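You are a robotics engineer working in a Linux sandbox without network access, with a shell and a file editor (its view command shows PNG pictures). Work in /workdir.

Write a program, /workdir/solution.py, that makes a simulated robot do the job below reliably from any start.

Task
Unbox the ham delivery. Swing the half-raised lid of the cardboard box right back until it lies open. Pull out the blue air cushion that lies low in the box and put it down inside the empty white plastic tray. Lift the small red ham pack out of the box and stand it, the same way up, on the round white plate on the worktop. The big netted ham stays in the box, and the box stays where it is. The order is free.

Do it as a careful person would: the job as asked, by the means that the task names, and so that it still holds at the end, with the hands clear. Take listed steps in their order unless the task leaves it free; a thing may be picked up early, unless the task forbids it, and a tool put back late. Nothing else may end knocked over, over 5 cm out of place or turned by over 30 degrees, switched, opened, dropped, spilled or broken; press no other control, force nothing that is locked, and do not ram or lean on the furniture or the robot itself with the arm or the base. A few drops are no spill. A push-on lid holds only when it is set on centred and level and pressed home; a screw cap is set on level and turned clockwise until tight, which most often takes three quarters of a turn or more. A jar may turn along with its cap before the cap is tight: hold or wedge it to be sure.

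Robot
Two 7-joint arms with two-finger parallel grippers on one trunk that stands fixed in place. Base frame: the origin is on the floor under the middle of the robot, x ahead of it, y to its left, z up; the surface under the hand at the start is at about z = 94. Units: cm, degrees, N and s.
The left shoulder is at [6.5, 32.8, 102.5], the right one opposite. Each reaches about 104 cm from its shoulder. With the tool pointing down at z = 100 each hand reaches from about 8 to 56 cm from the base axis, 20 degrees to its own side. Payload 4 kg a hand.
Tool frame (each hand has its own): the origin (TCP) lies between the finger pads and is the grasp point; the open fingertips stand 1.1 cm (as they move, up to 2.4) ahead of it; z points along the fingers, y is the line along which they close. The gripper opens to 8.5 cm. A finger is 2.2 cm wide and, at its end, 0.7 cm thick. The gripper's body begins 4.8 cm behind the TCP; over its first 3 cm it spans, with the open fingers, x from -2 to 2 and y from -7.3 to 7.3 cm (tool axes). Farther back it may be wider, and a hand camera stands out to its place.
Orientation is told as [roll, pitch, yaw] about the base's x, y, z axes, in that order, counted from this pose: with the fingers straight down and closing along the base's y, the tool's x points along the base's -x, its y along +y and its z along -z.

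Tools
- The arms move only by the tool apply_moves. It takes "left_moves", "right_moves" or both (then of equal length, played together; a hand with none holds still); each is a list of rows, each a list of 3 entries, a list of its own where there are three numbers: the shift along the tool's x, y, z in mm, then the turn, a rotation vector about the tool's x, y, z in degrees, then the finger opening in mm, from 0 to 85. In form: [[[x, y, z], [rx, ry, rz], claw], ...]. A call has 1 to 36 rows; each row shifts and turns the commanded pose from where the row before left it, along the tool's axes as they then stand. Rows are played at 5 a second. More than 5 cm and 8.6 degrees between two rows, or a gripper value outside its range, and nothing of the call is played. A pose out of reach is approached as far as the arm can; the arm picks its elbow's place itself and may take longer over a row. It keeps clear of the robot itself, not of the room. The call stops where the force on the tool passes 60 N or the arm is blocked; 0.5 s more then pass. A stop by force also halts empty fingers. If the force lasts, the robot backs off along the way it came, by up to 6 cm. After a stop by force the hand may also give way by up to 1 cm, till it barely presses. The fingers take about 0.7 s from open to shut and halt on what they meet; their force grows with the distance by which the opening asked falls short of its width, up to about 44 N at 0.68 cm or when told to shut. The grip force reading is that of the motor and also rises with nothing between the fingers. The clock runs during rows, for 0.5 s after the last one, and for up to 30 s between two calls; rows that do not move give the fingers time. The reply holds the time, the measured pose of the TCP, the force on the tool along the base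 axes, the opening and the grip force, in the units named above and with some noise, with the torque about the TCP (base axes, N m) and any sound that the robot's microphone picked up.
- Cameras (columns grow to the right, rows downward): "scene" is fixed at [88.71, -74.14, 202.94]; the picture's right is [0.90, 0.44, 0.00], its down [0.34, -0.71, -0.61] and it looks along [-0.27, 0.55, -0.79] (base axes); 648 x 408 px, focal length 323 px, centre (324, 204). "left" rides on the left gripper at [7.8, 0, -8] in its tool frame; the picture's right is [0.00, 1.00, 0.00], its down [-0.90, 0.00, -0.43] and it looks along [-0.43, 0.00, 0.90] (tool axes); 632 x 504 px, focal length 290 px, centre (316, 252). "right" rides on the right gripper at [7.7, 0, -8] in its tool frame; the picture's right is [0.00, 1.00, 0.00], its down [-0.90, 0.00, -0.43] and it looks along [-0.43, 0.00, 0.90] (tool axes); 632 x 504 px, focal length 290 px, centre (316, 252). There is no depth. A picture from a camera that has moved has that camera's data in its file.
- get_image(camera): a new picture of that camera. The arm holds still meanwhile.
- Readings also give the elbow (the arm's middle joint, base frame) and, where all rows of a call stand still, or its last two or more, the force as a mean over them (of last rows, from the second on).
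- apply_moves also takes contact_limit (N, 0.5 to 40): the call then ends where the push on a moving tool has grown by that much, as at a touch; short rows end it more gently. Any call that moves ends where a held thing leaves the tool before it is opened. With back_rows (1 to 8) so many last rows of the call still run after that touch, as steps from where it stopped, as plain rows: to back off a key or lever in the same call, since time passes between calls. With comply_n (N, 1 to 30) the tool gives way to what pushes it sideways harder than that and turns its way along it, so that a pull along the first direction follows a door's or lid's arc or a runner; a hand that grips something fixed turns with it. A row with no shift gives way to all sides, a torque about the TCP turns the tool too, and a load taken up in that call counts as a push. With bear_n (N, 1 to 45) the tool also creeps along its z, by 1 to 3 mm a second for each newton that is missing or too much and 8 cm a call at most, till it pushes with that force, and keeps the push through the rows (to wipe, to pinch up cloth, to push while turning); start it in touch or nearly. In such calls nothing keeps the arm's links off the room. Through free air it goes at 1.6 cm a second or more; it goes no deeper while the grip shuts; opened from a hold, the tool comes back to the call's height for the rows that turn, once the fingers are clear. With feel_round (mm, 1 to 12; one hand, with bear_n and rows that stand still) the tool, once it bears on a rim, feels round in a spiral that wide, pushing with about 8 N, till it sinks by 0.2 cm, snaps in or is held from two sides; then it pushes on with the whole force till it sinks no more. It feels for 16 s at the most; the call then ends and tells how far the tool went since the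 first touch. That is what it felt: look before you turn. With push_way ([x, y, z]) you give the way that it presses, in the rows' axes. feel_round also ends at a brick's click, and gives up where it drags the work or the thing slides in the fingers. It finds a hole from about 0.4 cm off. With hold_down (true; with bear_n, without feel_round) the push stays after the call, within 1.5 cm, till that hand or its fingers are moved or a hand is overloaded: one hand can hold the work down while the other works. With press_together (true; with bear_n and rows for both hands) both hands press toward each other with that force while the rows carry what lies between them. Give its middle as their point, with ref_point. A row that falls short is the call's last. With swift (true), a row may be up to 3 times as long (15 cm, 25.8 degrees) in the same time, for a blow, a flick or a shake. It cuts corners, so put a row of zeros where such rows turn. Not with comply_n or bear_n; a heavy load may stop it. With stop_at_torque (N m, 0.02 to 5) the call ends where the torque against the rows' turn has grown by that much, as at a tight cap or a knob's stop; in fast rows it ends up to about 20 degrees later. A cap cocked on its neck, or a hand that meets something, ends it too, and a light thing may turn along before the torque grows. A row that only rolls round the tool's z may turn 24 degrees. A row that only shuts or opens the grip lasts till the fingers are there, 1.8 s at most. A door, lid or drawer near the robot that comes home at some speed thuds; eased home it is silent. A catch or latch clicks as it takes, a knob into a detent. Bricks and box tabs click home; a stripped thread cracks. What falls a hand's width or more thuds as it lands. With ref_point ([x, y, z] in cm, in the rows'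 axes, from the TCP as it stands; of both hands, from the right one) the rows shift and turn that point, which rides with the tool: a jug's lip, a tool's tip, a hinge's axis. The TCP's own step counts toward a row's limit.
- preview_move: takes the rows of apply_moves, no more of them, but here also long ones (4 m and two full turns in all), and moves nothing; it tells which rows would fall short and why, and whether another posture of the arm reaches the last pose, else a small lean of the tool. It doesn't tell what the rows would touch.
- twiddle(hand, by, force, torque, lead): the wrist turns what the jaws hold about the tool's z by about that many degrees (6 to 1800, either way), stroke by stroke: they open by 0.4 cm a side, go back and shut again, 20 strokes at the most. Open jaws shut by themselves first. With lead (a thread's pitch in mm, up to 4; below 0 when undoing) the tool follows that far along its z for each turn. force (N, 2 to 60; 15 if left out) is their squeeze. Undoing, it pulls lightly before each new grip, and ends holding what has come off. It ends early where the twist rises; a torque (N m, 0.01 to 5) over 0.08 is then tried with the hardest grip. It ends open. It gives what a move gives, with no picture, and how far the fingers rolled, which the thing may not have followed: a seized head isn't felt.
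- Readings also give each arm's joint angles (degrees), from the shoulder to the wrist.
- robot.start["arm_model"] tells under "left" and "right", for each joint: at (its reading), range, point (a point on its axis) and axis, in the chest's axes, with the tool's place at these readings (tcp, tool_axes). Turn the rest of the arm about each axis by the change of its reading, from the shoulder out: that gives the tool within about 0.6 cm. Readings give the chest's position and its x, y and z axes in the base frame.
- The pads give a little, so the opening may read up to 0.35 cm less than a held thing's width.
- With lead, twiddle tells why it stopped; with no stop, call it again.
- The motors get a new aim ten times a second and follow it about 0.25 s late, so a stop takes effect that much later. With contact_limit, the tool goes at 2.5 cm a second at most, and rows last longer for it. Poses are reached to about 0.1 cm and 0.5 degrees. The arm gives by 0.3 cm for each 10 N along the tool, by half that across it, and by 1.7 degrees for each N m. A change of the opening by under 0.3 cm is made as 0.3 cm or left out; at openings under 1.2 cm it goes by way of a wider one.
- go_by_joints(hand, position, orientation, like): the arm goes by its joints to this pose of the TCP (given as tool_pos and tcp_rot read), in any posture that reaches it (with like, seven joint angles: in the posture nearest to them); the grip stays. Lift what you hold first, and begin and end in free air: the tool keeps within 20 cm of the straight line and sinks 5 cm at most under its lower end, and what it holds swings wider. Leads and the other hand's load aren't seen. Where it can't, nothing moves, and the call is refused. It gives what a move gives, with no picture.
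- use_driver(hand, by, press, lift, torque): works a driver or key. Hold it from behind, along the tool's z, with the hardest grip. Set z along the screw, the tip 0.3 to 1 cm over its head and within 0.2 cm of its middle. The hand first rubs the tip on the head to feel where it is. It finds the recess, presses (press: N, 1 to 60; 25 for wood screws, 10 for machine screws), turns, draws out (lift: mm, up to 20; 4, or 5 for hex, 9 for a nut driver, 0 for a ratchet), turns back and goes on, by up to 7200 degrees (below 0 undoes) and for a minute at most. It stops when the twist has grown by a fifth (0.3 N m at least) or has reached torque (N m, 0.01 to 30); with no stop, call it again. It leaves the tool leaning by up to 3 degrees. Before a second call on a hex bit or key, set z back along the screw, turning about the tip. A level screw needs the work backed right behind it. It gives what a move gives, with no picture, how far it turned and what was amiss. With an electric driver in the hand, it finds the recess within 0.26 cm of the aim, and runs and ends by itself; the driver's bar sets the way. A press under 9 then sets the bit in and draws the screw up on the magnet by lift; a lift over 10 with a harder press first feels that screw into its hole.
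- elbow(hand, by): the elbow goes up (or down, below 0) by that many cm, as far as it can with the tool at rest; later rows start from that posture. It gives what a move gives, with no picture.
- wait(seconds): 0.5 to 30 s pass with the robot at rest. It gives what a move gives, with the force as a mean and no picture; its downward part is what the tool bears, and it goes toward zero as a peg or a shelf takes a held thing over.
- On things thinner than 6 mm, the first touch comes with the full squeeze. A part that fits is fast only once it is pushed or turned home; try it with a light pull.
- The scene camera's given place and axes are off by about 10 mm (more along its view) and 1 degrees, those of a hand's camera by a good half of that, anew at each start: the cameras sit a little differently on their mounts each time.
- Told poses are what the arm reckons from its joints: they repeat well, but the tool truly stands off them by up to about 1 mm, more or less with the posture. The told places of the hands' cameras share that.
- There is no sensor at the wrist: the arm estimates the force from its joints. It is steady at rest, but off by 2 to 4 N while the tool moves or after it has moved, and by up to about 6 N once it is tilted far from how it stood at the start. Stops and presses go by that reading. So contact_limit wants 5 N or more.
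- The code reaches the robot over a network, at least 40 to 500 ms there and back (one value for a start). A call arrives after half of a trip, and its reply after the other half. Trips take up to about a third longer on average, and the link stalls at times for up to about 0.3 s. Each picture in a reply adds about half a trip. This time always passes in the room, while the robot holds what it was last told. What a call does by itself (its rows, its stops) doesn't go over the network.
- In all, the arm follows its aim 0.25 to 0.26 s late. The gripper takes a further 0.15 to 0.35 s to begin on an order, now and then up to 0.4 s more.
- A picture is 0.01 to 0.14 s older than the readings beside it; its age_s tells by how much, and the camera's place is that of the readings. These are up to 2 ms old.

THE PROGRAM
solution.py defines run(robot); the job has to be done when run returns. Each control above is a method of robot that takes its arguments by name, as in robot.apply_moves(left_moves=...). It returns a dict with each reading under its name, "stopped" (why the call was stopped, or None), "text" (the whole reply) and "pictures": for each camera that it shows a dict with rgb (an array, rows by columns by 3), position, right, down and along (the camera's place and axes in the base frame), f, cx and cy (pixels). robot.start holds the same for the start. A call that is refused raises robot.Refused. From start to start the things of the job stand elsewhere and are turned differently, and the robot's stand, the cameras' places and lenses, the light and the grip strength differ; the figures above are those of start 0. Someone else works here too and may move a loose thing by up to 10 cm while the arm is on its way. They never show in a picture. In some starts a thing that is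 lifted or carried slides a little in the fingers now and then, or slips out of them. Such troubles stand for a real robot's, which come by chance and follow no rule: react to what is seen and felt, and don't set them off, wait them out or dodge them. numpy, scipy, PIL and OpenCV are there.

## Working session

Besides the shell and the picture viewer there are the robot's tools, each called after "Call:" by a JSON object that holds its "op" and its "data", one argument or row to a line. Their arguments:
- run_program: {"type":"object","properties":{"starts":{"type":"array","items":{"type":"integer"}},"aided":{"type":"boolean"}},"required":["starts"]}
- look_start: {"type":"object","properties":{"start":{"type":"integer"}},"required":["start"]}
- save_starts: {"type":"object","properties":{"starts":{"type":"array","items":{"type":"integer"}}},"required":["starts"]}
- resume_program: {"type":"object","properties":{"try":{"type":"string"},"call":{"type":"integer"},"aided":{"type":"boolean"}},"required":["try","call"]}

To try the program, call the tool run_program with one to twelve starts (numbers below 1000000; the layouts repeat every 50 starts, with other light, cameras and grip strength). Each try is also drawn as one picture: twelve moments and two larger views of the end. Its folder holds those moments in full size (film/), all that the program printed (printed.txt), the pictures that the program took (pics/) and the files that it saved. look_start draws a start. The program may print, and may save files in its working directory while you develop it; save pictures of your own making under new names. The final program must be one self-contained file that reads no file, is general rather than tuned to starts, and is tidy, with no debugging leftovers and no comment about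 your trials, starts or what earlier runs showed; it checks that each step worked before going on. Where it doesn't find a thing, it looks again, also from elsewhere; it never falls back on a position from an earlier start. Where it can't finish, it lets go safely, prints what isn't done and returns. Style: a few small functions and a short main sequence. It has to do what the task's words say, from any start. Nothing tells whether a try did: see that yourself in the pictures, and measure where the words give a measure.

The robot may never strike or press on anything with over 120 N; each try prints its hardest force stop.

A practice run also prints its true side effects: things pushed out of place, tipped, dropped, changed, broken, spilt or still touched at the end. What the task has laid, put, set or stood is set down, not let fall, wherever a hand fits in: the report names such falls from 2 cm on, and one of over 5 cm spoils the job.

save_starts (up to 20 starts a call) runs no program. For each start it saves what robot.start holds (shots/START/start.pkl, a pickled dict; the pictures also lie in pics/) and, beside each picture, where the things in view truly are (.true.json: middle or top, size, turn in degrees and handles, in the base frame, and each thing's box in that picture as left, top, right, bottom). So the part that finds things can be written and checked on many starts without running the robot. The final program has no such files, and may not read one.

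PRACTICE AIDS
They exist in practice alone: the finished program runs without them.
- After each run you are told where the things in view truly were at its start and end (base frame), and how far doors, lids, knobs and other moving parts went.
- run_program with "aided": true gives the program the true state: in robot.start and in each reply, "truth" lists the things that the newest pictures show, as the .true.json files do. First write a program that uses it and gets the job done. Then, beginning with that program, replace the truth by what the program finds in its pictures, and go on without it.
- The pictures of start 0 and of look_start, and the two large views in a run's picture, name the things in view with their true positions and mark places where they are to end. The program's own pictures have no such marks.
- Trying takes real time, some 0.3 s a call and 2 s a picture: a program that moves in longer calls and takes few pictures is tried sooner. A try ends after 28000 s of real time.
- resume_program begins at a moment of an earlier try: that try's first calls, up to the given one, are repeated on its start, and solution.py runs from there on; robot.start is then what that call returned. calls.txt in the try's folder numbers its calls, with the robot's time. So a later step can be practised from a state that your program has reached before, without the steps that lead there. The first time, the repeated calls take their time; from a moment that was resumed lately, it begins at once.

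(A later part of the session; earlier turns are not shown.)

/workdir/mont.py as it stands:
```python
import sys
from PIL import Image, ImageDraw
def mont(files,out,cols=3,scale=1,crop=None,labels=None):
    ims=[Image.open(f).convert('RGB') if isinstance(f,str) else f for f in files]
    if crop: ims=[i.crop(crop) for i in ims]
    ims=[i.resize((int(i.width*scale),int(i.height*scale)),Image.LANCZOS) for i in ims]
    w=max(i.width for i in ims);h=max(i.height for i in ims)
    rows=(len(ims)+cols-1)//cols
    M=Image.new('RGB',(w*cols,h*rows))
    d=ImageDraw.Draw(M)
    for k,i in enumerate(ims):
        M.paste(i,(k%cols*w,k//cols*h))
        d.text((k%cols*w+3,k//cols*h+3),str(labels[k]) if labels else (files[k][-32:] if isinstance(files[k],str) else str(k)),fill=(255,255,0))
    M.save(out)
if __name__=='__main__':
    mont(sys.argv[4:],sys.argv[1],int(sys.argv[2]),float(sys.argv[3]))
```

View /workdir/tmp/a.png

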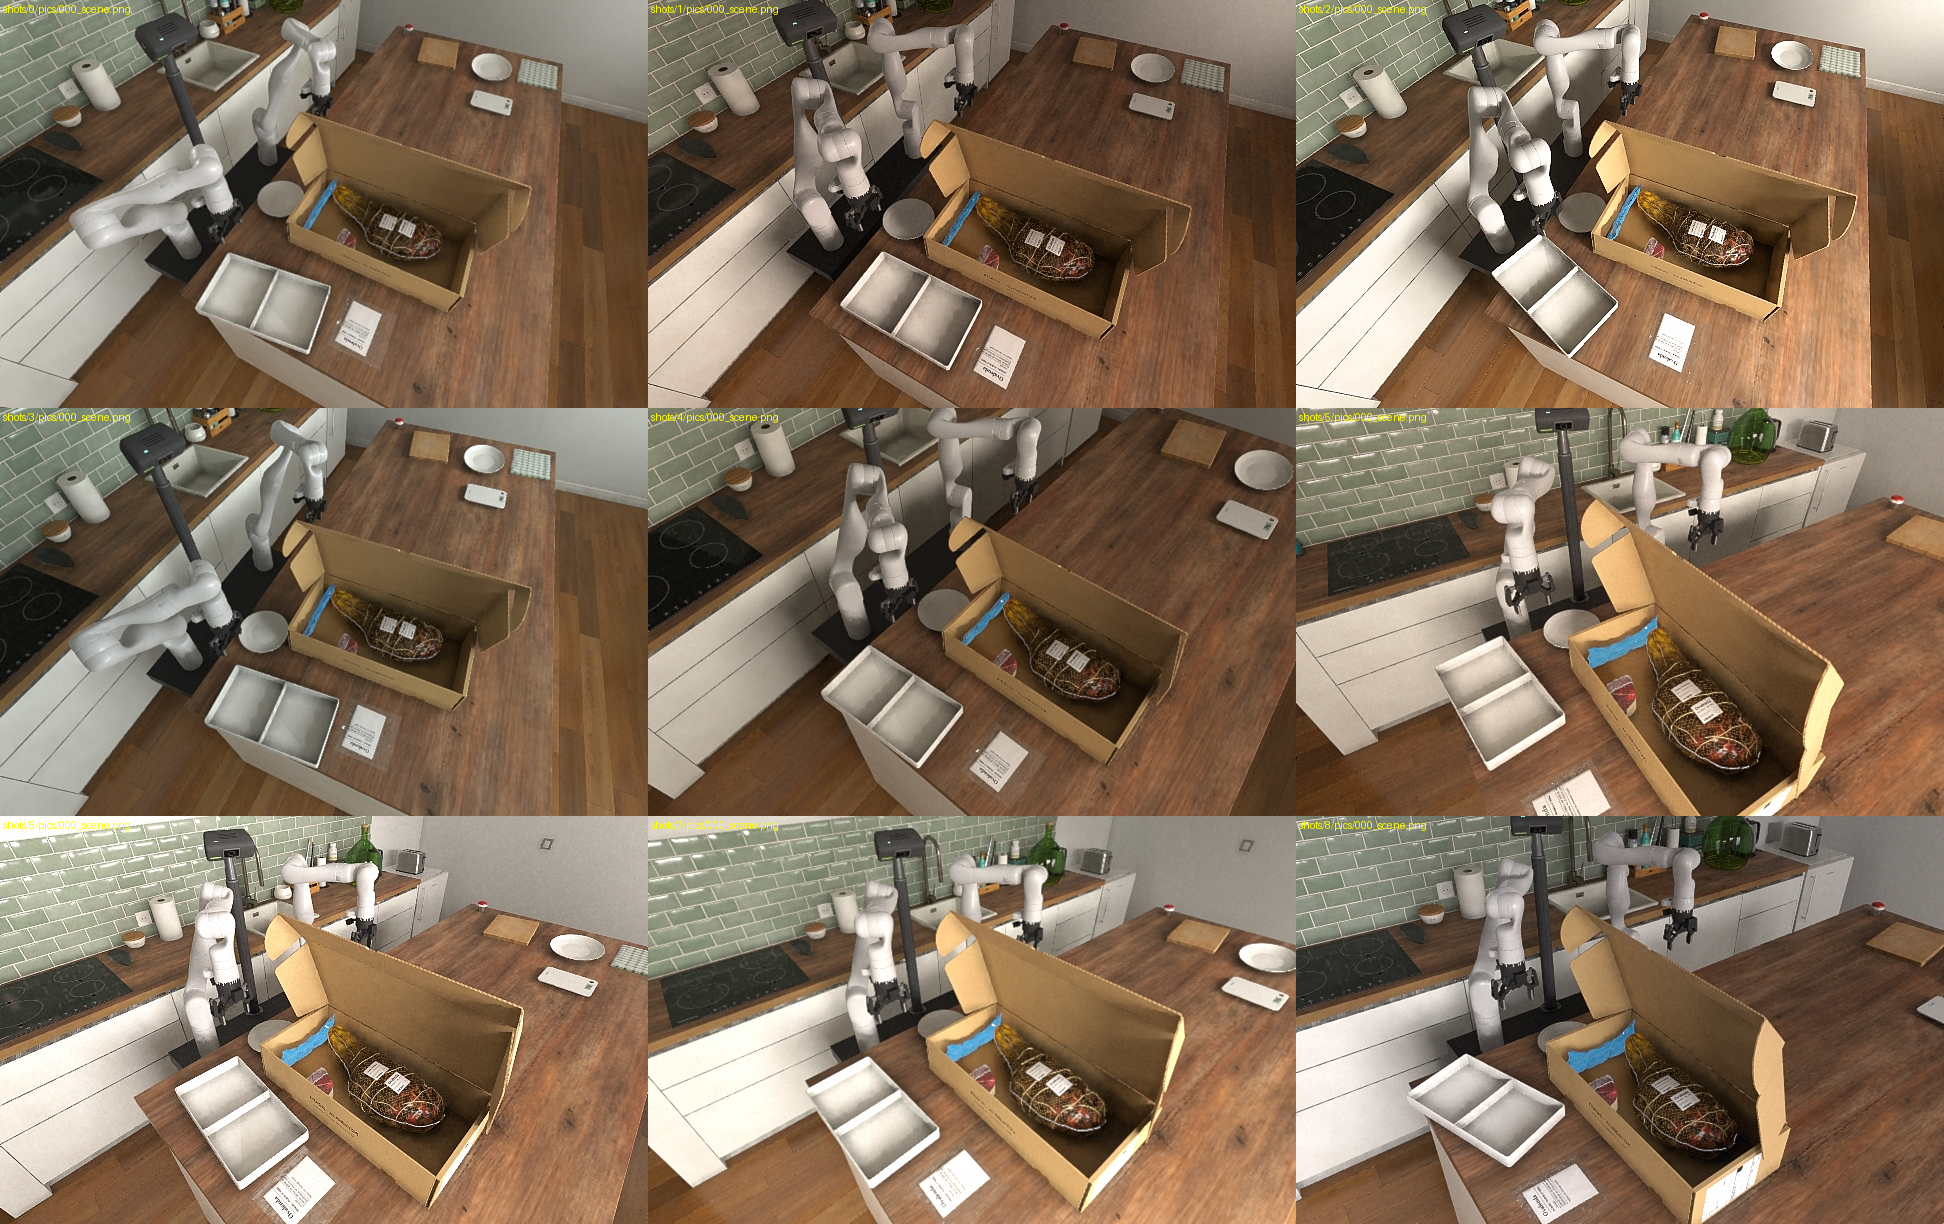

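View /workdir/tmp/b.png

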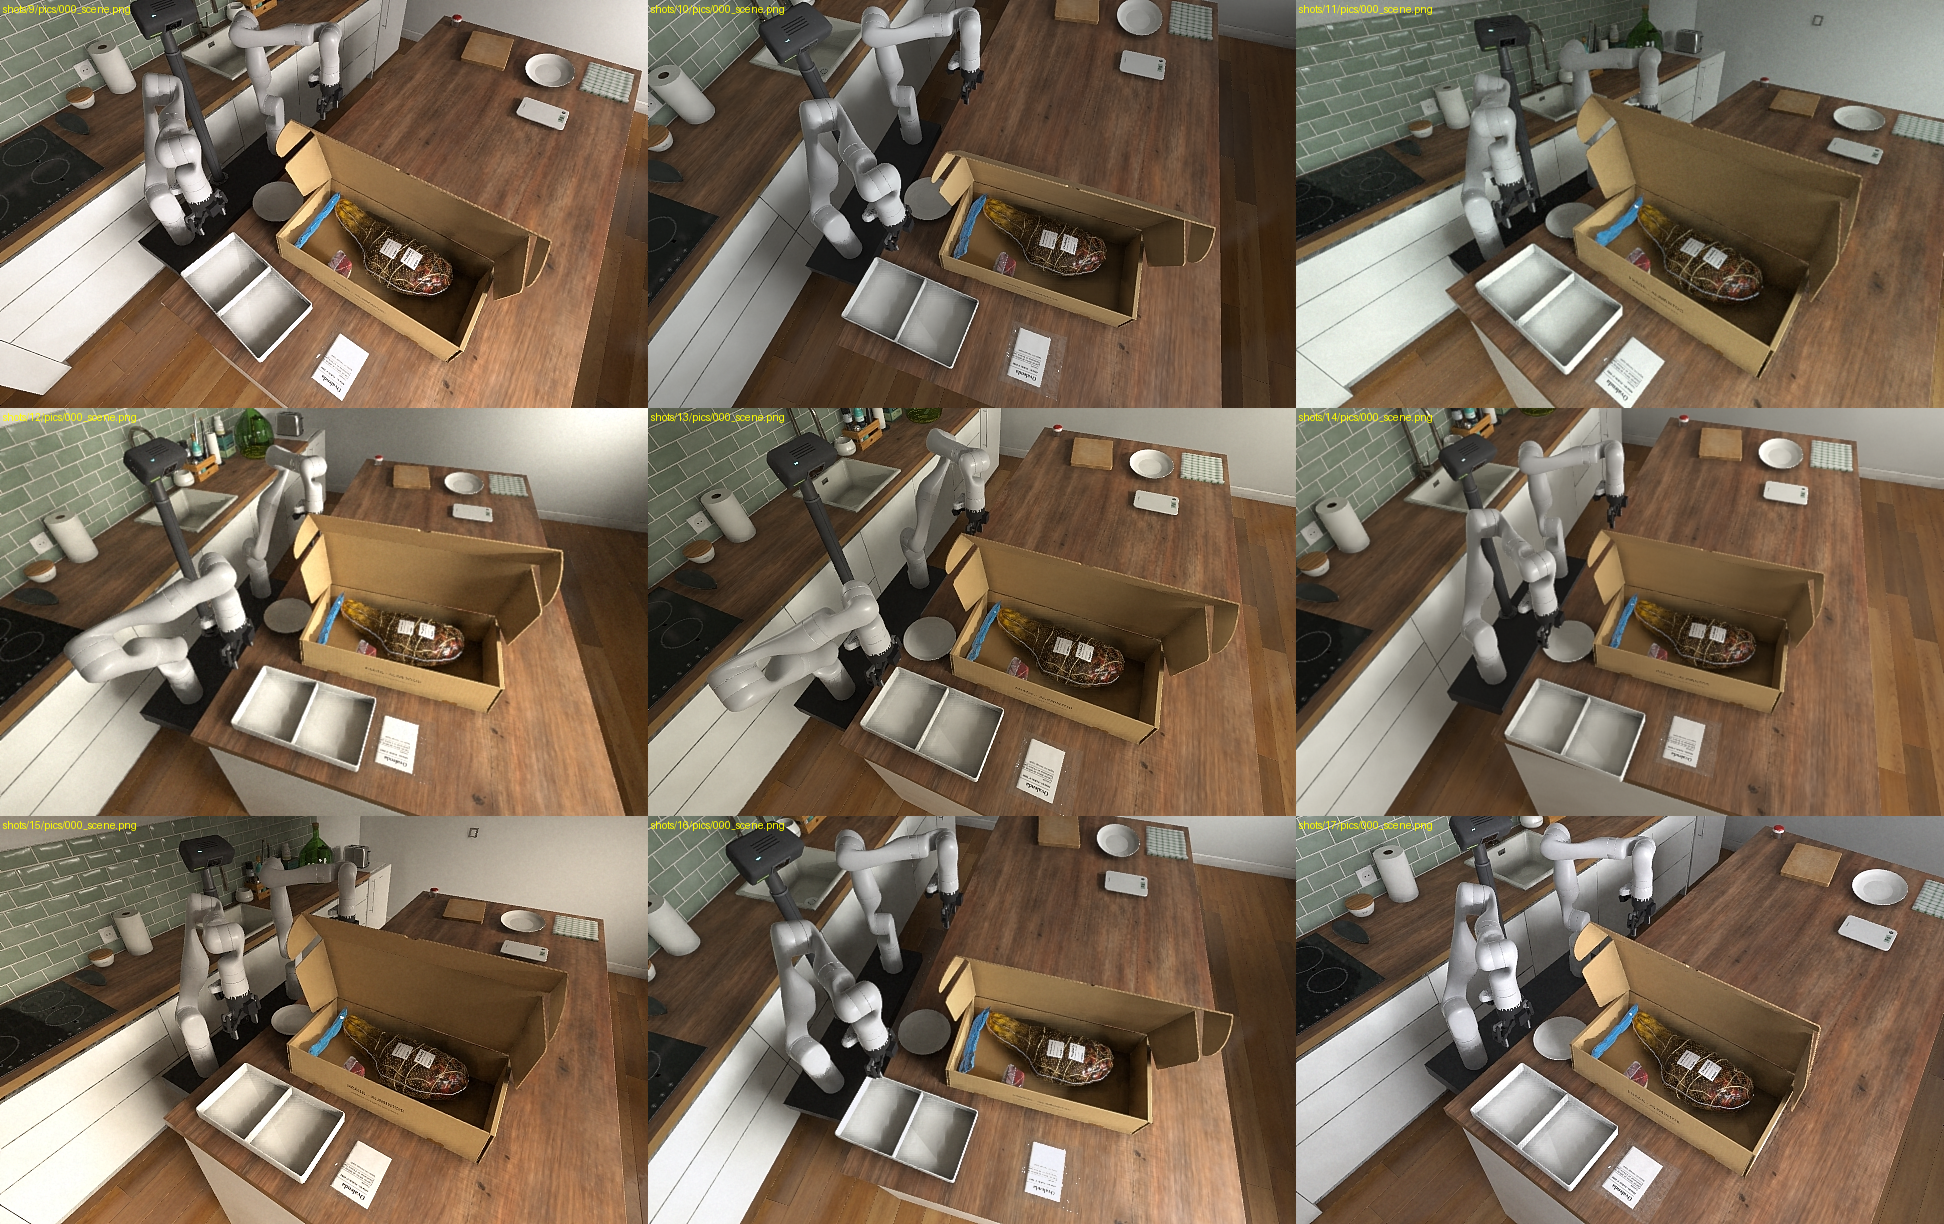

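```bash
cd /workdir; cat > tr.py <<'E'
import json,pickle,sys
import numpy as np
def truth(i):
    d={}
    for c in ('left','right','scene'):
        for t in json.load(open(f'shots/{i}/pics/000_{c}.true.json'))['things']: d[t['name']]=t
    return d
def start(i): return pickle.load(open(f'shots/{i}/start.pkl','rb'))
if __name__=='__main__':
  N=range(20)
  names=sorted({n for i in N for n in truth(i)})
  print(names)
  for n in names:
    print(n)
    for i in N:
        t=truth(i).get(n)
        if t: print(' ',i,' '.join(f'{k}={v}' for k,v in t.items() if k not in('name','box','moves','shut_open')) )
  for i in N:
    s=start(i);p=s['pictures']
    print(i,p['scene']['position'],p['scene']['f'],p['right']['f'],p['right']['position'],s['right_tool_pos'],s['right_joint angles'],s['left_joint angles'],s['chest position'])
E
python3 tr.py
```

```text
['box lid', 'cutlery tray', 'far side flap', 'far tuck tab', 'short air cushion', 'side plate', 'small ham pack']
box lid
  0 centre=[81.8, 6.6, 123.2] handles=[[81.8, 2.1, 135.9]] axis=[-1.0, 0.0, 0.0] pivot=[-100.0, 11.8, 108.5] now=70.6
  1 centre=[86.8, -3.4, 123.2] handles=[[86.8, -7.9, 135.9]] axis=[-1.0, 0.0, 0.0] pivot=[-95.0, 1.8, 108.5] now=70.6
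  2 centre=[81.8, -3.4, 123.2] handles=[[81.8, -7.9, 135.9]] axis=[-1.0, 0.0, 0.0] pivot=[-100.0, 1.8, 108.5] now=70.6
  3 centre=[81.8, 6.6, 123.2] handles=[[81.8, 2.1, 135.9]] axis=[-1.0, 0.0, 0.0] pivot=[-100.0, 11.8, 108.5] now=70.6
  4 centre=[81.8, -3.4, 123.2] handles=[[81.8, -7.9, 135.9]] axis=[-1.0, 0.0, 0.0] pivot=[-100.0, 1.8, 108.5] now=70.6
  5 centre=[81.8, -3.4, 123.2] handles=[[81.8, -7.9, 135.9]] axis=[-1.0, 0.0, 0.0] pivot=[-100.0, 1.8, 108.5] now=70.6
  6 centre=[81.8, -8.4, 123.2] handles=[[81.8, -12.9, 135.9]] axis=[-1.0, 0.0, 0.0] pivot=[-100.0, -3.2, 108.5] now=70.6
  7 centre=[81.8, -3.4, 123.2] handles=[[81.8, -7.9, 135.9]] axis=[-1.0, 0.0, 0.0] pivot=[-100.0, 1.8, 108.5] now=70.6
  8 centre=[86.8, -8.4, 123.2] handles=[[86.8, -12.9, 135.9]] axis=[-1.0, 0.0, 0.0] pivot=[-95.0, -3.2, 108.5] now=70.6
  9 centre=[86.8, 1.6, 123.2] handles=[[86.8, -2.9, 135.9]] axis=[-1.0, 0.0, 0.0] pivot=[-95.0, 6.8, 108.5] now=70.6
  10 centre=[81.8, -8.4, 123.2] handles=[[81.8, -12.9, 135.9]] axis=[-1.0, 0.0, 0.0] pivot=[-100.0, -3.2, 108.5] now=70.6
  11 centre=[81.8, 1.6, 123.2] handles=[[81.8, -2.9, 135.9]] axis=[-1.0, 0.0, 0.0] pivot=[-100.0, 6.8, 108.5] now=70.6
  12 centre=[81.8, 6.6, 123.2] handles=[[81.8, 2.1, 135.9]] axis=[-1.0, 0.0, 0.0] pivot=[-100.0, 11.8, 108.5] now=70.6
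  13 centre=[81.8, 6.6, 123.2] handles=[[81.8, 2.1, 135.9]] axis=[-1.0, 0.0, 0.0] pivot=[-100.0, 11.8, 108.5] now=70.6
  14 centre=[81.8, -3.4, 123.2] handles=[[81.8, -7.9, 135.9]] axis=[-1.0, 0.0, 0.0] pivot=[-100.0, 1.8, 108.5] now=70.6
  15 centre=[81.8, -3.4, 123.2] handles=[[81.8, -7.9, 135.9]] axis=[-1.0, 0.0, 0.0] pivot=[-100.0, 1.8, 108.5] now=70.6
  16 centre=[86.8, -3.4, 123.2] handles=[[86.8, -7.9, 135.9]] axis=[-1.0, 0.0, 0.0] pivot=[-95.0, 1.8, 108.5] now=70.6
  17 centre=[81.8, 1.6, 123.2] handles=[[81.8, -2.9, 135.9]] axis=[-1.0, 0.0, 0.0] pivot=[-100.0, 6.8, 108.5] now=70.6
  18 centre=[81.8, -3.4, 123.2] handles=[[81.8, -7.9, 135.9]] axis=[-1.0, 0.0, 0.0] pivot=[-100.0, 1.8, 108.5] now=70.6
  19 centre=[81.8, -3.4, 123.2] handles=[[81.8, -7.9, 135.9]] axis=[-1.0, 0.0, 0.0] pivot=[-100.0, 1.8, 108.5] now=70.6
cutlery tray
  0 centre=[55.3, -43.7, 96.0] size=[40.0, 22.6, 4.0] yaw=7.0 tilt=0 foot_top_z=[94.0, 98.0]
  1 centre=[61.0, -47.0, 96.0] size=[40.0, 22.6, 4.0] yaw=-180.0 tilt=0 foot_top_z=[94.0, 98.0]
  2 centre=[44.8, -48.3, 96.0] size=[40.0, 22.6, 4.0] yaw=162.0 tilt=0 foot_top_z=[94.0, 98.0]
  3 centre=[57.1, -44.4, 96.0] size=[40.0, 22.6, 4.0] yaw=4.0 tilt=0 foot_top_z=[94.0, 98.0]
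  4 centre=[50.1, -54.1, 96.0] size=[40.0, 22.6, 4.0] yaw=-177.0 tilt=0 foot_top_z=[94.0, 98.0]
  5 centre=[48.7, -52.2, 96.0] size=[40.0, 22.6, 4.0] yaw=-173.0 tilt=0 foot_top_z=[94.0, 98.0]
  6 centre=[58.1, -49.9, 96.0] size=[40.0, 22.6, 4.0] yaw=-5.0 tilt=0 foot_top_z=[94.0, 98.0]
  7 centre=[55.1, -54.2, 96.0] size=[40.0, 22.6, 4.0] yaw=-178.0 tilt=0 foot_top_z=[94.0, 98.0]
  8 centre=[56.3, -55.0, 96.0] size=[40.0, 22.6, 4.0] yaw=-160.0 tilt=0 foot_top_z=[94.0, 98.0]
  9 centre=[54.6, -41.2, 96.0] size=[40.0, 22.6, 4.0] yaw=172.0 tilt=0 foot_top_z=[94.0, 98.0]
  10 centre=[46.2, -51.4, 96.0] size=[40.0, 22.6, 4.0] yaw=-4.0 tilt=0 foot_top_z=[94.0, 98.0]
  11 centre=[56.0, -42.0, 96.0] size=[40.0, 22.6, 4.0] yaw=-180.0 tilt=0 foot_top_z=[94.0, 98.0]
  12 centre=[58.5, -37.5, 96.0] size=[40.0, 22.6, 4.0] yaw=179.0 tilt=0 foot_top_z=[94.0, 98.0]
  13 centre=[51.6, -36.5, 96.0] size=[40.0, 22.6, 4.0] yaw=-1.0 tilt=0 foot_top_z=[94.0, 98.0]
  14 centre=[53.1, -54.2, 96.0] size=[40.0, 22.6, 4.0] yaw=-3.0 tilt=0 foot_top_z=[94.0, 98.0]
  15 centre=[56.0, -47.0, 96.0] size=[40.0, 22.6, 4.0] yaw=-180.0 tilt=0 foot_top_z=[94.0, 98.0]
  16 centre=[47.2, -45.5, 96.0] size=[40.0, 22.6, 4.0] yaw=-5.0 tilt=0 foot_top_z=[94.0, 98.0]
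  17 centre=[56.5, -44.9, 96.0] size=[40.0, 22.6, 4.0] yaw=0.0 tilt=0 foot_top_z=[94.0, 98.0]
  18 centre=[51.3, -47.1, 96.0] size=[40.0, 22.6, 4.0] yaw=-2.0 tilt=0 foot_top_z=[94.0, 98.0]
  19 centre=[48.7, -51.1, 96.0] size=[40.0, 22.6, 4.0] yaw=-10.0 tilt=0 foot_top_z=[94.0, 98.0]
far side flap
  0 centre=[49.8, 1.3, 120.8] axis=[0.0, 0.33, -0.94] pivot=[51.9, 11.8, 108.5] now=19.5
  1 centre=[54.8, -8.7, 120.8] axis=[0.0, 0.33, -0.94] pivot=[56.9, 1.8, 108.5] now=19.5
  2 centre=[49.8, -8.7, 120.8] axis=[0.0, 0.33, -0.94] pivot=[51.9, 1.8, 108.5] now=19.5
  3 centre=[49.8, 1.3, 120.8] axis=[0.0, 0.33, -0.94] pivot=[51.9, 11.8, 108.5] now=19.5
  4 centre=[49.8, -8.7, 120.8] axis=[0.0, 0.33, -0.94] pivot=[51.9, 1.8, 108.5] now=19.5
  5 centre=[49.8, -8.7, 120.8] axis=[0.0, 0.33, -0.94] pivot=[51.9, 1.8, 108.5] now=19.5
  6 centre=[49.8, -13.7, 120.8] axis=[0.0, 0.33, -0.94] pivot=[51.9, -3.2, 108.5] now=19.5
  7 centre=[49.8, -8.7, 120.8] axis=[0.0, 0.33, -0.94] pivot=[51.9, 1.8, 108.5] now=19.5
  8 centre=[54.8, -13.7, 120.8] axis=[0.0, 0.33, -0.94] pivot=[56.9, -3.2, 108.5] now=19.5
  9 centre=[54.8, -3.7, 120.8] axis=[0.0, 0.33, -0.94] pivot=[56.9, 6.8, 108.5] now=19.5
  10 centre=[49.8, -13.7, 120.8] axis=[0.0, 0.33, -0.94] pivot=[51.9, -3.2, 108.5] now=19.5
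  11 centre=[49.8, -3.7, 120.8] axis=[0.0, 0.33, -0.94] pivot=[51.9, 6.8, 108.5] now=19.5
  12 centre=[49.8, 1.3, 120.8] axis=[0.0, 0.33, -0.94] pivot=[51.9, 11.8, 108.5] now=19.5
  13 centre=[49.8, 1.3, 120.8] axis=[0.0, 0.33, -0.94] pivot=[51.9, 11.8, 108.5] now=19.5
  14 centre=[49.8, -8.7, 120.8] axis=[0.0, 0.33, -0.94] pivot=[51.9, 1.8, 108.5] now=19.5
  15 centre=[49.8, -8.7, 120.8] axis=[0.0, 0.33, -0.94] pivot=[51.9, 1.8, 108.5] now=19.5
  16 centre=[54.8, -8.7, 120.8] axis=[0.0, 0.33, -0.94] pivot=[56.9, 1.8, 108.5] now=19.5
  17 centre=[49.8, -3.7, 120.8] axis=[0.0, 0.33, -0.94] pivot=[51.9, 6.8, 108.5] now=19.5
  18 centre=[49.8, -8.7, 120.8] axis=[0.0, 0.33, -0.94] pivot=[51.9, 1.8, 108.5] now=19.5
  19 centre=[49.8, -8.7, 120.8] axis=[0.0, 0.33, -0.94] pivot=[51.9, 1.8, 108.5] now=19.5
far tuck tab
  0 centre=[48.8, -5.8, 139.3] axis=[0.0, 0.66, -0.75] pivot=[50.8, 1.4, 137.9] now=24.0
  1 centre=[53.8, -15.8, 139.3] axis=[0.0, 0.66, -0.75] pivot=[55.8, -8.6, 137.9] now=24.0
  2 centre=[48.8, -15.8, 139.3] axis=[0.0, 0.66, -0.75] pivot=[50.8, -8.6, 137.9] now=24.0
  3 centre=[48.8, -5.8, 139.3] axis=[0.0, 0.66, -0.75] pivot=[50.8, 1.4, 137.9] now=24.0
  4 centre=[48.8, -15.8, 139.3] axis=[0.0, 0.66, -0.75] pivot=[50.8, -8.6, 137.9] now=24.0
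  5 centre=[48.8, -15.8, 139.3] axis=[0.0, 0.66, -0.75] pivot=[50.8, -8.6, 137.9] now=24.0
  6 centre=[48.8, -20.8, 139.3] axis=[0.0, 0.66, -0.75] pivot=[50.8, -13.6, 137.9] now=24.0
  7 centre=[48.8, -15.8, 139.3] axis=[0.0, 0.66, -0.75] pivot=[50.8, -8.6, 137.9] now=24.0
  8 centre=[53.8, -20.8, 139.3] axis=[0.0, 0.66, -0.75] pivot=[55.8, -13.6, 137.9] now=24.0
  9 centre=[53.8, -10.8, 139.3] axis=[0.0, 0.66, -0.75] pivot=[55.8, -3.6, 137.9] now=24.0
  10 centre=[48.8, -20.8, 139.3] axis=[0.0, 0.66, -0.75] pivot=[50.8, -13.6, 137.9] now=24.0
  11 centre=[48.8, -10.8, 139.3] axis=[0.0, 0.66, -0.75] pivot=[50.8, -3.6, 137.9] now=24.0
  12 centre=[48.8, -5.8, 139.3] axis=[0.0, 0.66, -0.75] pivot=[50.8, 1.4, 137.9] now=24.0
  13 centre=[48.8, -5.8, 139.3] axis=[0.0, 0.66, -0.75] pivot=[50.8, 1.4, 137.9] now=24.0
  14 centre=[48.8, -15.8, 139.3] axis=[0.0, 0.66, -0.75] pivot=[50.8, -8.6, 137.9] now=24.0
  15 centre=[48.8, -15.8, 139.3] axis=[0.0, 0.66, -0.75] pivot=[50.8, -8.6, 137.9] now=24.0
  16 centre=[53.8, -15.8, 139.3] axis=[0.0, 0.66, -0.75] pivot=[55.8, -8.6, 137.9] now=24.0
  17 centre=[48.8, -10.8, 139.3] axis=[0.0, 0.66, -0.75] pivot=[50.8, -3.6, 137.9] now=24.0
  18 centre=[48.8, -15.8, 139.3] axis=[0.0, 0.66, -0.75] pivot=[50.8, -8.6, 137.9] now=24.0
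  19 centre=[48.8, -15.8, 139.3] axis=[0.0, 0.66, -0.75] pivot=[50.8, -8.6, 137.9] now=24.0
short air cushion
  0 centre=[55.0, -3.5, 100.1] corners=[[52.6, 9.8, 94.6], [52.9, -15.8, 94.6], [58.7, -16.5, 108.7], [57.5, 8.9, 106.6]] top_z=110.9
  1 centre=[60.0, -13.5, 100.1] corners=[[57.6, -0.2, 94.6], [57.9, -25.8, 94.6], [63.7, -26.5, 108.7], [62.5, -1.1, 106.6]] top_z=110.9
  2 centre=[55.0, -13.5, 100.1] corners=[[52.6, -0.2, 94.6], [52.9, -25.8, 94.6], [58.7, -26.5, 108.7], [57.5, -1.1, 106.6]] top_z=110.9
  3 centre=[55.0, -3.5, 100.1] corners=[[52.6, 9.8, 94.6], [52.9, -15.8, 94.6], [58.7, -16.5, 108.7], [57.5, 8.9, 106.6]] top_z=110.9
  4 centre=[55.0, -13.5, 100.1] corners=[[52.6, -0.2, 94.6], [52.9, -25.8, 94.6], [58.7, -26.5, 108.7], [57.5, -1.1, 106.6]] top_z=110.9
  5 centre=[55.0, -13.5, 100.1] corners=[[52.6, -0.2, 94.6], [52.9, -25.8, 94.6], [58.7, -26.5, 108.7], [57.5, -1.1, 106.6]] top_z=110.9
  6 centre=[55.0, -18.5, 100.1] corners=[[52.6, -5.2, 94.6], [52.9, -30.8, 94.6], [58.7, -31.5, 108.7], [57.5, -6.1, 106.6]] top_z=110.9
  7 centre=[55.0, -13.5, 100.1] corners=[[52.6, -0.2, 94.6], [52.9, -25.8, 94.6], [58.7, -26.5, 108.7], [57.5, -1.1, 106.6]] top_z=110.9
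  8 centre=[60.0, -18.5, 100.1] corners=[[57.6, -5.2, 94.6], [57.9, -30.8, 94.6], [63.7, -31.5, 108.7], [62.5, -6.1, 106.6]] top_z=110.9
  9 centre=[60.0, -8.5, 100.1] corners=[[57.6, 4.8, 94.6], [57.9, -20.8, 94.6], [63.7, -21.5, 108.7], [62.5, 3.9, 106.6]] top_z=110.9
  10 centre=[55.0, -18.5, 100.1] corners=[[52.6, -5.2, 94.6], [52.9, -30.8, 94.6], [58.7, -31.5, 108.7], [57.5, -6.1, 106.6]] top_z=110.9
  11 centre=[55.0, -8.5, 100.1] corners=[[52.6, 4.8, 94.6], [52.9, -20.8, 94.6], [58.7, -21.5, 108.7], [57.5, 3.9, 106.6]] top_z=110.9
  12 centre=[55.0, -3.5, 100.1] corners=[[52.6, 9.8, 94.6], [52.9, -15.8, 94.6], [58.7, -16.5, 108.7], [57.5, 8.9, 106.6]] top_z=110.9
  13 centre=[55.0, -3.5, 100.1] corners=[[52.6, 9.8, 94.6], [52.9, -15.8, 94.6], [58.7, -16.5, 108.7], [57.5, 8.9, 106.6]] top_z=110.9
  14 centre=[55.0, -13.5, 100.1] corners=[[52.6, -0.2, 94.6], [52.9, -25.8, 94.6], [58.7, -26.5, 108.7], [57.5, -1.1, 106.6]] top_z=110.9
  15 centre=[55.0, -13.5, 100.1] corners=[[52.6, -0.2, 94.6], [52.9, -25.8, 94.6], [58.7, -26.5, 108.7], [57.5, -1.1, 106.6]] top_z=110.9
  16 centre=[60.0, -13.5, 100.1] corners=[[57.6, -0.2, 94.6], [57.9, -25.8, 94.6], [63.7, -26.5, 108.7], [62.5, -1.1, 106.6]] top_z=110.9
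  17 centre=[55.0, -8.5, 100.1] corners=[[52.6, 4.8, 94.6], [52.9, -20.8, 94.6], [58.7, -21.5, 108.7], [57.5, 3.9, 106.6]] top_z=110.9
  18 centre=[55.0, -13.5, 100.1] corners=[[52.6, -0.2, 94.6], [52.9, -25.8, 94.6], [58.7, -26.5, 108.7], [57.5, -1.1, 106.6]] top_z=110.9
  19 centre=[55.0, -13.5, 100.1] corners=[[52.6, -0.2, 94.6], [52.9, -25.8, 94.6], [58.7, -26.5, 108.7], [57.5, -1.1, 106.6]] top_z=110.9
side plate
  0 centre=[37.0, -2.5, 95.0] size=[20.0, 19.7, 2.0] yaw=91.0 tilt=0 foot_top_z=[94.0, 96.0]
  1 centre=[40.0, -18.2, 95.0] size=[20.0, 19.7, 2.0] yaw=90.0 tilt=0 foot_top_z=[94.0, 96.0]
  2 centre=[38.5, -15.0, 95.0] size=[20.0, 19.7, 2.0] yaw=90.0 tilt=0 foot_top_z=[94.0, 96.0]
  3 centre=[37.4, -16.7, 95.0] size=[20.0, 19.7, 2.0] yaw=-177.0 tilt=0 foot_top_z=[94.0, 96.0]
  4 centre=[38.5, -15.0, 95.0] size=[20.0, 19.7, 2.0] yaw=90.0 tilt=0 foot_top_z=[94.0, 96.0]
  5 centre=[34.6, -21.0, 95.0] size=[20.0, 19.7, 2.0] yaw=-96.0 tilt=0 foot_top_z=[94.0, 96.0]
  6 centre=[38.5, -20.0, 95.0] size=[20.0, 19.7, 2.0] yaw=90.0 tilt=0 foot_top_z=[94.0, 96.0]
  7 centre=[36.0, -12.4, 95.0] size=[20.0, 19.7, 2.0] yaw=-179.0 tilt=0 foot_top_z=[94.0, 96.0]
  8 centre=[43.5, -20.0, 95.0] size=[20.0, 19.7, 2.0] yaw=90.0 tilt=0 foot_top_z=[94.0, 96.0]
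  9 centre=[39.9, -5.9, 95.0] size=[20.0, 19.7, 2.0] yaw=-95.0 tilt=0 foot_top_z=[94.0, 96.0]
  10 centre=[35.1, -9.1, 95.0] size=[20.0, 19.7, 2.0] yaw=-81.0 tilt=0 foot_top_z=[94.0, 96.0]
  11 centre=[35.8, -12.2, 95.0] size=[20.0, 19.7, 2.0] yaw=85.0 tilt=0 foot_top_z=[94.0, 96.0]
  12 centre=[36.3, 1.7, 95.0] size=[20.0, 19.7, 2.0] yaw=-1.0 tilt=0 foot_top_z=[94.0, 96.0]
  13 centre=[36.0, -8.8, 95.0] size=[20.0, 19.7, 2.0] yaw=3.0 tilt=0 foot_top_z=[94.0, 96.0]
  14 centre=[36.8, -21.9, 95.0] size=[20.0, 19.7, 2.0] yaw=98.0 tilt=0 foot_top_z=[94.0, 96.0]
  15 centre=[35.5, -5.5, 95.0] size=[20.0, 19.7, 2.0] yaw=-165.0 tilt=0 foot_top_z=[94.0, 96.0]
  16 centre=[40.4, -10.9, 95.0] size=[20.0, 19.7, 2.0] yaw=-8.0 tilt=0 foot_top_z=[94.0, 96.0]
  17 centre=[39.0, -16.4, 95.0] size=[20.0, 19.7, 2.0] yaw=-90.0 tilt=0 foot_top_z=[94.0, 96.0]
  18 centre=[38.1, -20.6, 95.0] size=[20.0, 19.7, 2.0] yaw=-1.0 tilt=0 foot_top_z=[94.0, 96.0]
  19 centre=[38.4, -2.8, 95.0] size=[20.0, 19.7, 2.0] yaw=90.0 tilt=0 foot_top_z=[94.0, 96.0]
small ham pack
  0 centre=[71.8, -13.6, 100.0] size=[8.8, 7.3, 11.2] yaw=90.0 tilt=0 foot_top_z=[94.3, 105.6]
  1 centre=[76.8, -23.6, 100.0] size=[8.8, 7.3, 11.2] yaw=90.0 tilt=0 foot_top_z=[94.3, 105.6]
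  2 centre=[71.8, -23.6, 100.0] size=[8.8, 7.3, 11.2] yaw=90.0 tilt=0 foot_top_z=[94.3, 105.6]
  3 centre=[71.8, -13.6, 100.0] size=[8.8, 7.3, 11.2] yaw=90.0 tilt=0 foot_top_z=[94.3, 105.6]
  4 centre=[71.8, -23.6, 100.0] size=[8.8, 7.3, 11.2] yaw=90.0 tilt=0 foot_top_z=[94.3, 105.6]
  5 centre=[71.8, -23.6, 100.0] size=[8.8, 7.3, 11.2] yaw=90.0 tilt=0 foot_top_z=[94.3, 105.6]
  6 centre=[71.8, -28.6, 100.0] size=[8.8, 7.3, 11.2] yaw=90.0 tilt=0 foot_top_z=[94.3, 105.6]
  7 centre=[71.8, -23.6, 100.0] size=[8.8, 7.3, 11.2] yaw=90.0 tilt=0 foot_top_z=[94.3, 105.6]
  8 centre=[76.8, -28.6, 100.0] size=[8.8, 7.3, 11.2] yaw=90.0 tilt=0 foot_top_z=[94.3, 105.6]
  9 centre=[76.8, -18.6, 100.0] size=[8.8, 7.3, 11.2] yaw=90.0 tilt=0 foot_top_z=[94.3, 105.6]
  10 centre=[71.8, -28.6, 100.0] size=[8.8, 7.3, 11.2] yaw=90.0 tilt=0 foot_top_z=[94.3, 105.6]
  11 centre=[71.8, -18.6, 100.0] size=[8.8, 7.3, 11.2] yaw=90.0 tilt=0 foot_top_z=[94.3, 105.6]
  12 centre=[71.8, -13.6, 100.0] size=[8.8, 7.3, 11.2] yaw=90.0 tilt=0 foot_top_z=[94.3, 105.6]
  13 centre=[71.8, -13.6, 100.0] size=[8.8, 7.3, 11.2] yaw=90.0 tilt=0 foot_top_z=[94.3, 105.6]
  14 centre=[71.8, -23.6, 100.0] size=[8.8, 7.3, 11.2] yaw=90.0 tilt=0 foot_top_z=[94.3, 105.6]
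  15 centre=[71.8, -23.6, 100.0] size=[8.8, 7.3, 11.2] yaw=90.0 tilt=0 foot_top_z=[94.3, 105.6]
  16 centre=[76.8, -23.6, 100.0] size=[8.8, 7.3, 11.2] yaw=90.0 tilt=0 foot_top_z=[94.3, 105.6]
  17 centre=[71.8, -18.6, 100.0] size=[8.8, 7.3, 11.2] yaw=90.0 tilt=0 foot_top_z=[94.3, 105.6]
  18 centre=[71.8, -23.6, 100.0] size=[8.8, 7.3, 11.2] yaw=90.0 tilt=0 foot_top_z=[94.3, 105.6]
  19 centre=[71.8, -23.6, 100.0] size=[8.8, 7.3, 11.2] yaw=90.0 tilt=0 foot_top_z=[94.3, 105.6]
0 [ 88.71 -74.14 202.94] 322.8 290.2 [ 29.65 -33.51 120.87] [37.29, -33.5, 112.87] [116.8, -42.1, 60.0, 92.8, 37.2, 107.3, 128.1] [109.2, -33.5, 66.1, 93.0, 31.0, 100.3, 139.5] [-0.01, -0.0, 102.48]
1 [ 96.6  -75.86 200.24] 331.5 290.2 [ 29.62 -33.45 120.87] [37.36, -33.47, 112.93] [-109.7, -22.0, -76.3, 89.9, -21.5, 95.2, -147.5] [-106.6, -14.6, -83.6, 89.7, -14.5, 91.8, -157.2] [-0.0, 0.01, 102.49]
2 [ 82.8  -80.34 203.14] 326.2 290.2 [ 29.64 -33.63 120.85] [37.39, -33.55, 112.95] [-109.7, -22.0, -76.3, 89.9, -21.5, 95.1, -147.6] [-106.6, -14.6, -83.4, 89.8, -14.6, 91.9, -157.1] [-0.01, -0.0, 102.49]
3 [ 86.72 -72.96 205.4 ] 322.3 290.2 [ 29.61 -33.53 120.84] [37.38, -33.59, 112.91] [116.8, -42.0, 60.0, 92.7, 37.4, 107.4, 128.1] [109.1, -33.2, 66.6, 92.8, 30.8, 100.2, 139.4] [-0.02, -0.01, 102.49]
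4 [114.03 -90.6  228.94] 462.6 290.2 [ 29.64 -33.54 120.88] [37.38, -33.48, 112.95] [-109.7, -22.0, -76.3, 89.8, -21.5, 95.2, -147.5] [-106.6, -14.7, -83.4, 89.8, -14.5, 91.7, -157.1] [0.01, 0.0, 102.48]
5 [128.03 -55.96 183.32] 378.1 290.2 [ 29.81 -33.49 120.86] [37.45, -33.48, 112.91] [-109.6, -22.1, -76.4, 89.8, -21.4, 95.0, -147.5] [-106.6, -14.5, -83.3, 89.7, -14.8, 92.0, -157.2] [0.0, -0.02, 102.49]
6 [119.91 -77.07 180.29] 336.7 290.2 [ 29.69 -33.59 120.94] [37.38, -33.53, 113.02] [-109.7, -22.0, -76.2, 89.7, -21.5, 95.3, -147.5] [-106.5, -14.7, -83.4, 89.8, -14.6, 91.9, -157.1] [0.01, 0.0, 102.47]
7 [124.34 -71.03 181.17] 345.4 290.2 [ 29.63 -33.48 120.89] [37.39, -33.53, 112.94] [-109.7, -22.0, -76.3, 89.8, -21.5, 95.1, -147.6] [-106.6, -14.7, -83.4, 89.8, -14.6, 91.9, -157.0] [-0.01, 0.01, 102.49]
8 [161.06 -85.96 198.26] 504.0 290.2 [ 29.63 -33.52 120.85] [37.41, -33.55, 112.95] [-109.7, -22.0, -76.3, 89.9, -21.5, 95.1, -147.6] [-106.5, -14.7, -83.4, 89.8, -14.6, 91.8, -157.1] [-0.0, -0.0, 102.48]
9 [100.56 -62.93 201.9 ] 341.0 290.2 [ 29.76 -33.46 120.86] [37.42, -33.54, 112.93] [-109.7, -22.2, -76.3, 89.8, -21.5, 95.1, -147.5] [-106.6, -14.6, -83.4, 89.8, -14.6, 91.9, -157.1] [-0.01, 0.0, 102.49]
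10 [ 73.49 -69.39 213.51] 343.7 290.2 [ 29.66 -33.57 120.85] [37.41, -33.54, 112.92] [-109.7, -22.0, -76.4, 89.8, -21.5, 95.1, -147.5] [-106.7, -14.8, -83.2, 89.7, -14.6, 91.9, -157.2] [0.0, 0.02, 102.46]
11 [111.65 -72.74 179.83] 330.6 290.2 [ 29.59 -33.53 120.86] [37.36, -33.53, 112.92] [-109.7, -22.0, -76.3, 89.9, -21.5, 95.2, -147.5] [-106.6, -14.6, -83.4, 89.8, -14.6, 91.8, -157.1] [-0.02, 0.01, 102.47]
12 [ 81.78 -82.91 191.31] 326.3 290.2 [ 29.69 -33.55 120.87] [37.35, -33.54, 112.92] [116.8, -42.0, 60.0, 92.7, 37.4, 107.4, 128.2] [109.1, -33.3, 66.6, 92.8, 30.7, 100.2, 139.4] [0.01, -0.01, 102.48]
13 [ 81.92 -68.09 199.81] 335.1 290.2 [ 29.61 -33.48 120.84] [37.27, -33.55, 112.88] [116.9, -42.0, 60.0, 92.8, 37.4, 107.4, 128.2] [109.0, -33.3, 66.6, 92.8, 30.7, 100.2, 139.5] [-0.0, 0.0, 102.49]
14 [  88.03 -113.59  224.53] 435.3 290.2 [ 29.68 -33.58 120.85] [37.32, -33.51, 112.9] [-109.6, -22.1, -76.3, 90.0, -21.4, 95.1, -147.5] [-106.5, -14.7, -83.4, 89.8, -14.6, 91.9, -157.1] [-0.01, 0.0, 102.51]
15 [102.09 -85.88 180.65] 324.2 290.2 [ 29.66 -33.59 120.88] [37.38, -33.56, 112.95] [-109.7, -22.0, -76.3, 89.8, -21.4, 95.1, -147.5] [-106.5, -14.6, -83.4, 89.8, -14.5, 91.9, -157.1] [0.0, -0.0, 102.48]
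16 [ 73.16 -70.89 207.82] 339.5 290.2 [ 29.71 -33.53 120.91] [37.41, -33.57, 112.96] [-109.8, -21.9, -76.3, 89.8, -21.5, 95.2, -147.6] [-106.6, -14.6, -83.4, 89.8, -14.6, 91.9, -157.1] [0.01, -0.01, 102.49]
17 [116.88 -90.25 220.96] 457.1 290.2 [ 29.62 -33.56 120.86] [37.38, -33.53, 112.95] [-109.7, -22.0, -76.3, 89.9, -21.5, 95.1, -147.6] [-106.7, -14.7, -83.6, 89.8, -14.4, 91.8, -156.9] [-0.02, 0.01, 102.48]
18 [112.08 -26.89 208.73] 492.5 290.2 [ 29.69 -33.5  120.85] [37.34, -33.5, 112.9] [-109.7, -22.1, -76.3, 89.9, -21.5, 95.1, -147.5] [-106.6, -14.6, -83.4, 89.8, -14.5, 91.9, -157.1] [0.01, 0.01, 102.47]
19 [ 88.54 -84.08 198.78] 324.5 290.2 [ 29.62 -33.51 120.89] [37.38, -33.5, 112.93] [-109.7, -22.0, -76.3, 89.9, -21.5, 95.2, -147.5] [-106.6, -14.6, -83.4, 89.8, -14.6, 91.9, -157.1] [-0.02, -0.01, 102.47]
```

```bash
cd /workdir; python3 -c "
from mont import mont
mont([f'shots/{i}/pics/000_scene.png' for i in (5,8,12,9)],'tmp/a.png',2,2.4,(180,60,600,408))
"
```

```text
(no output)
```

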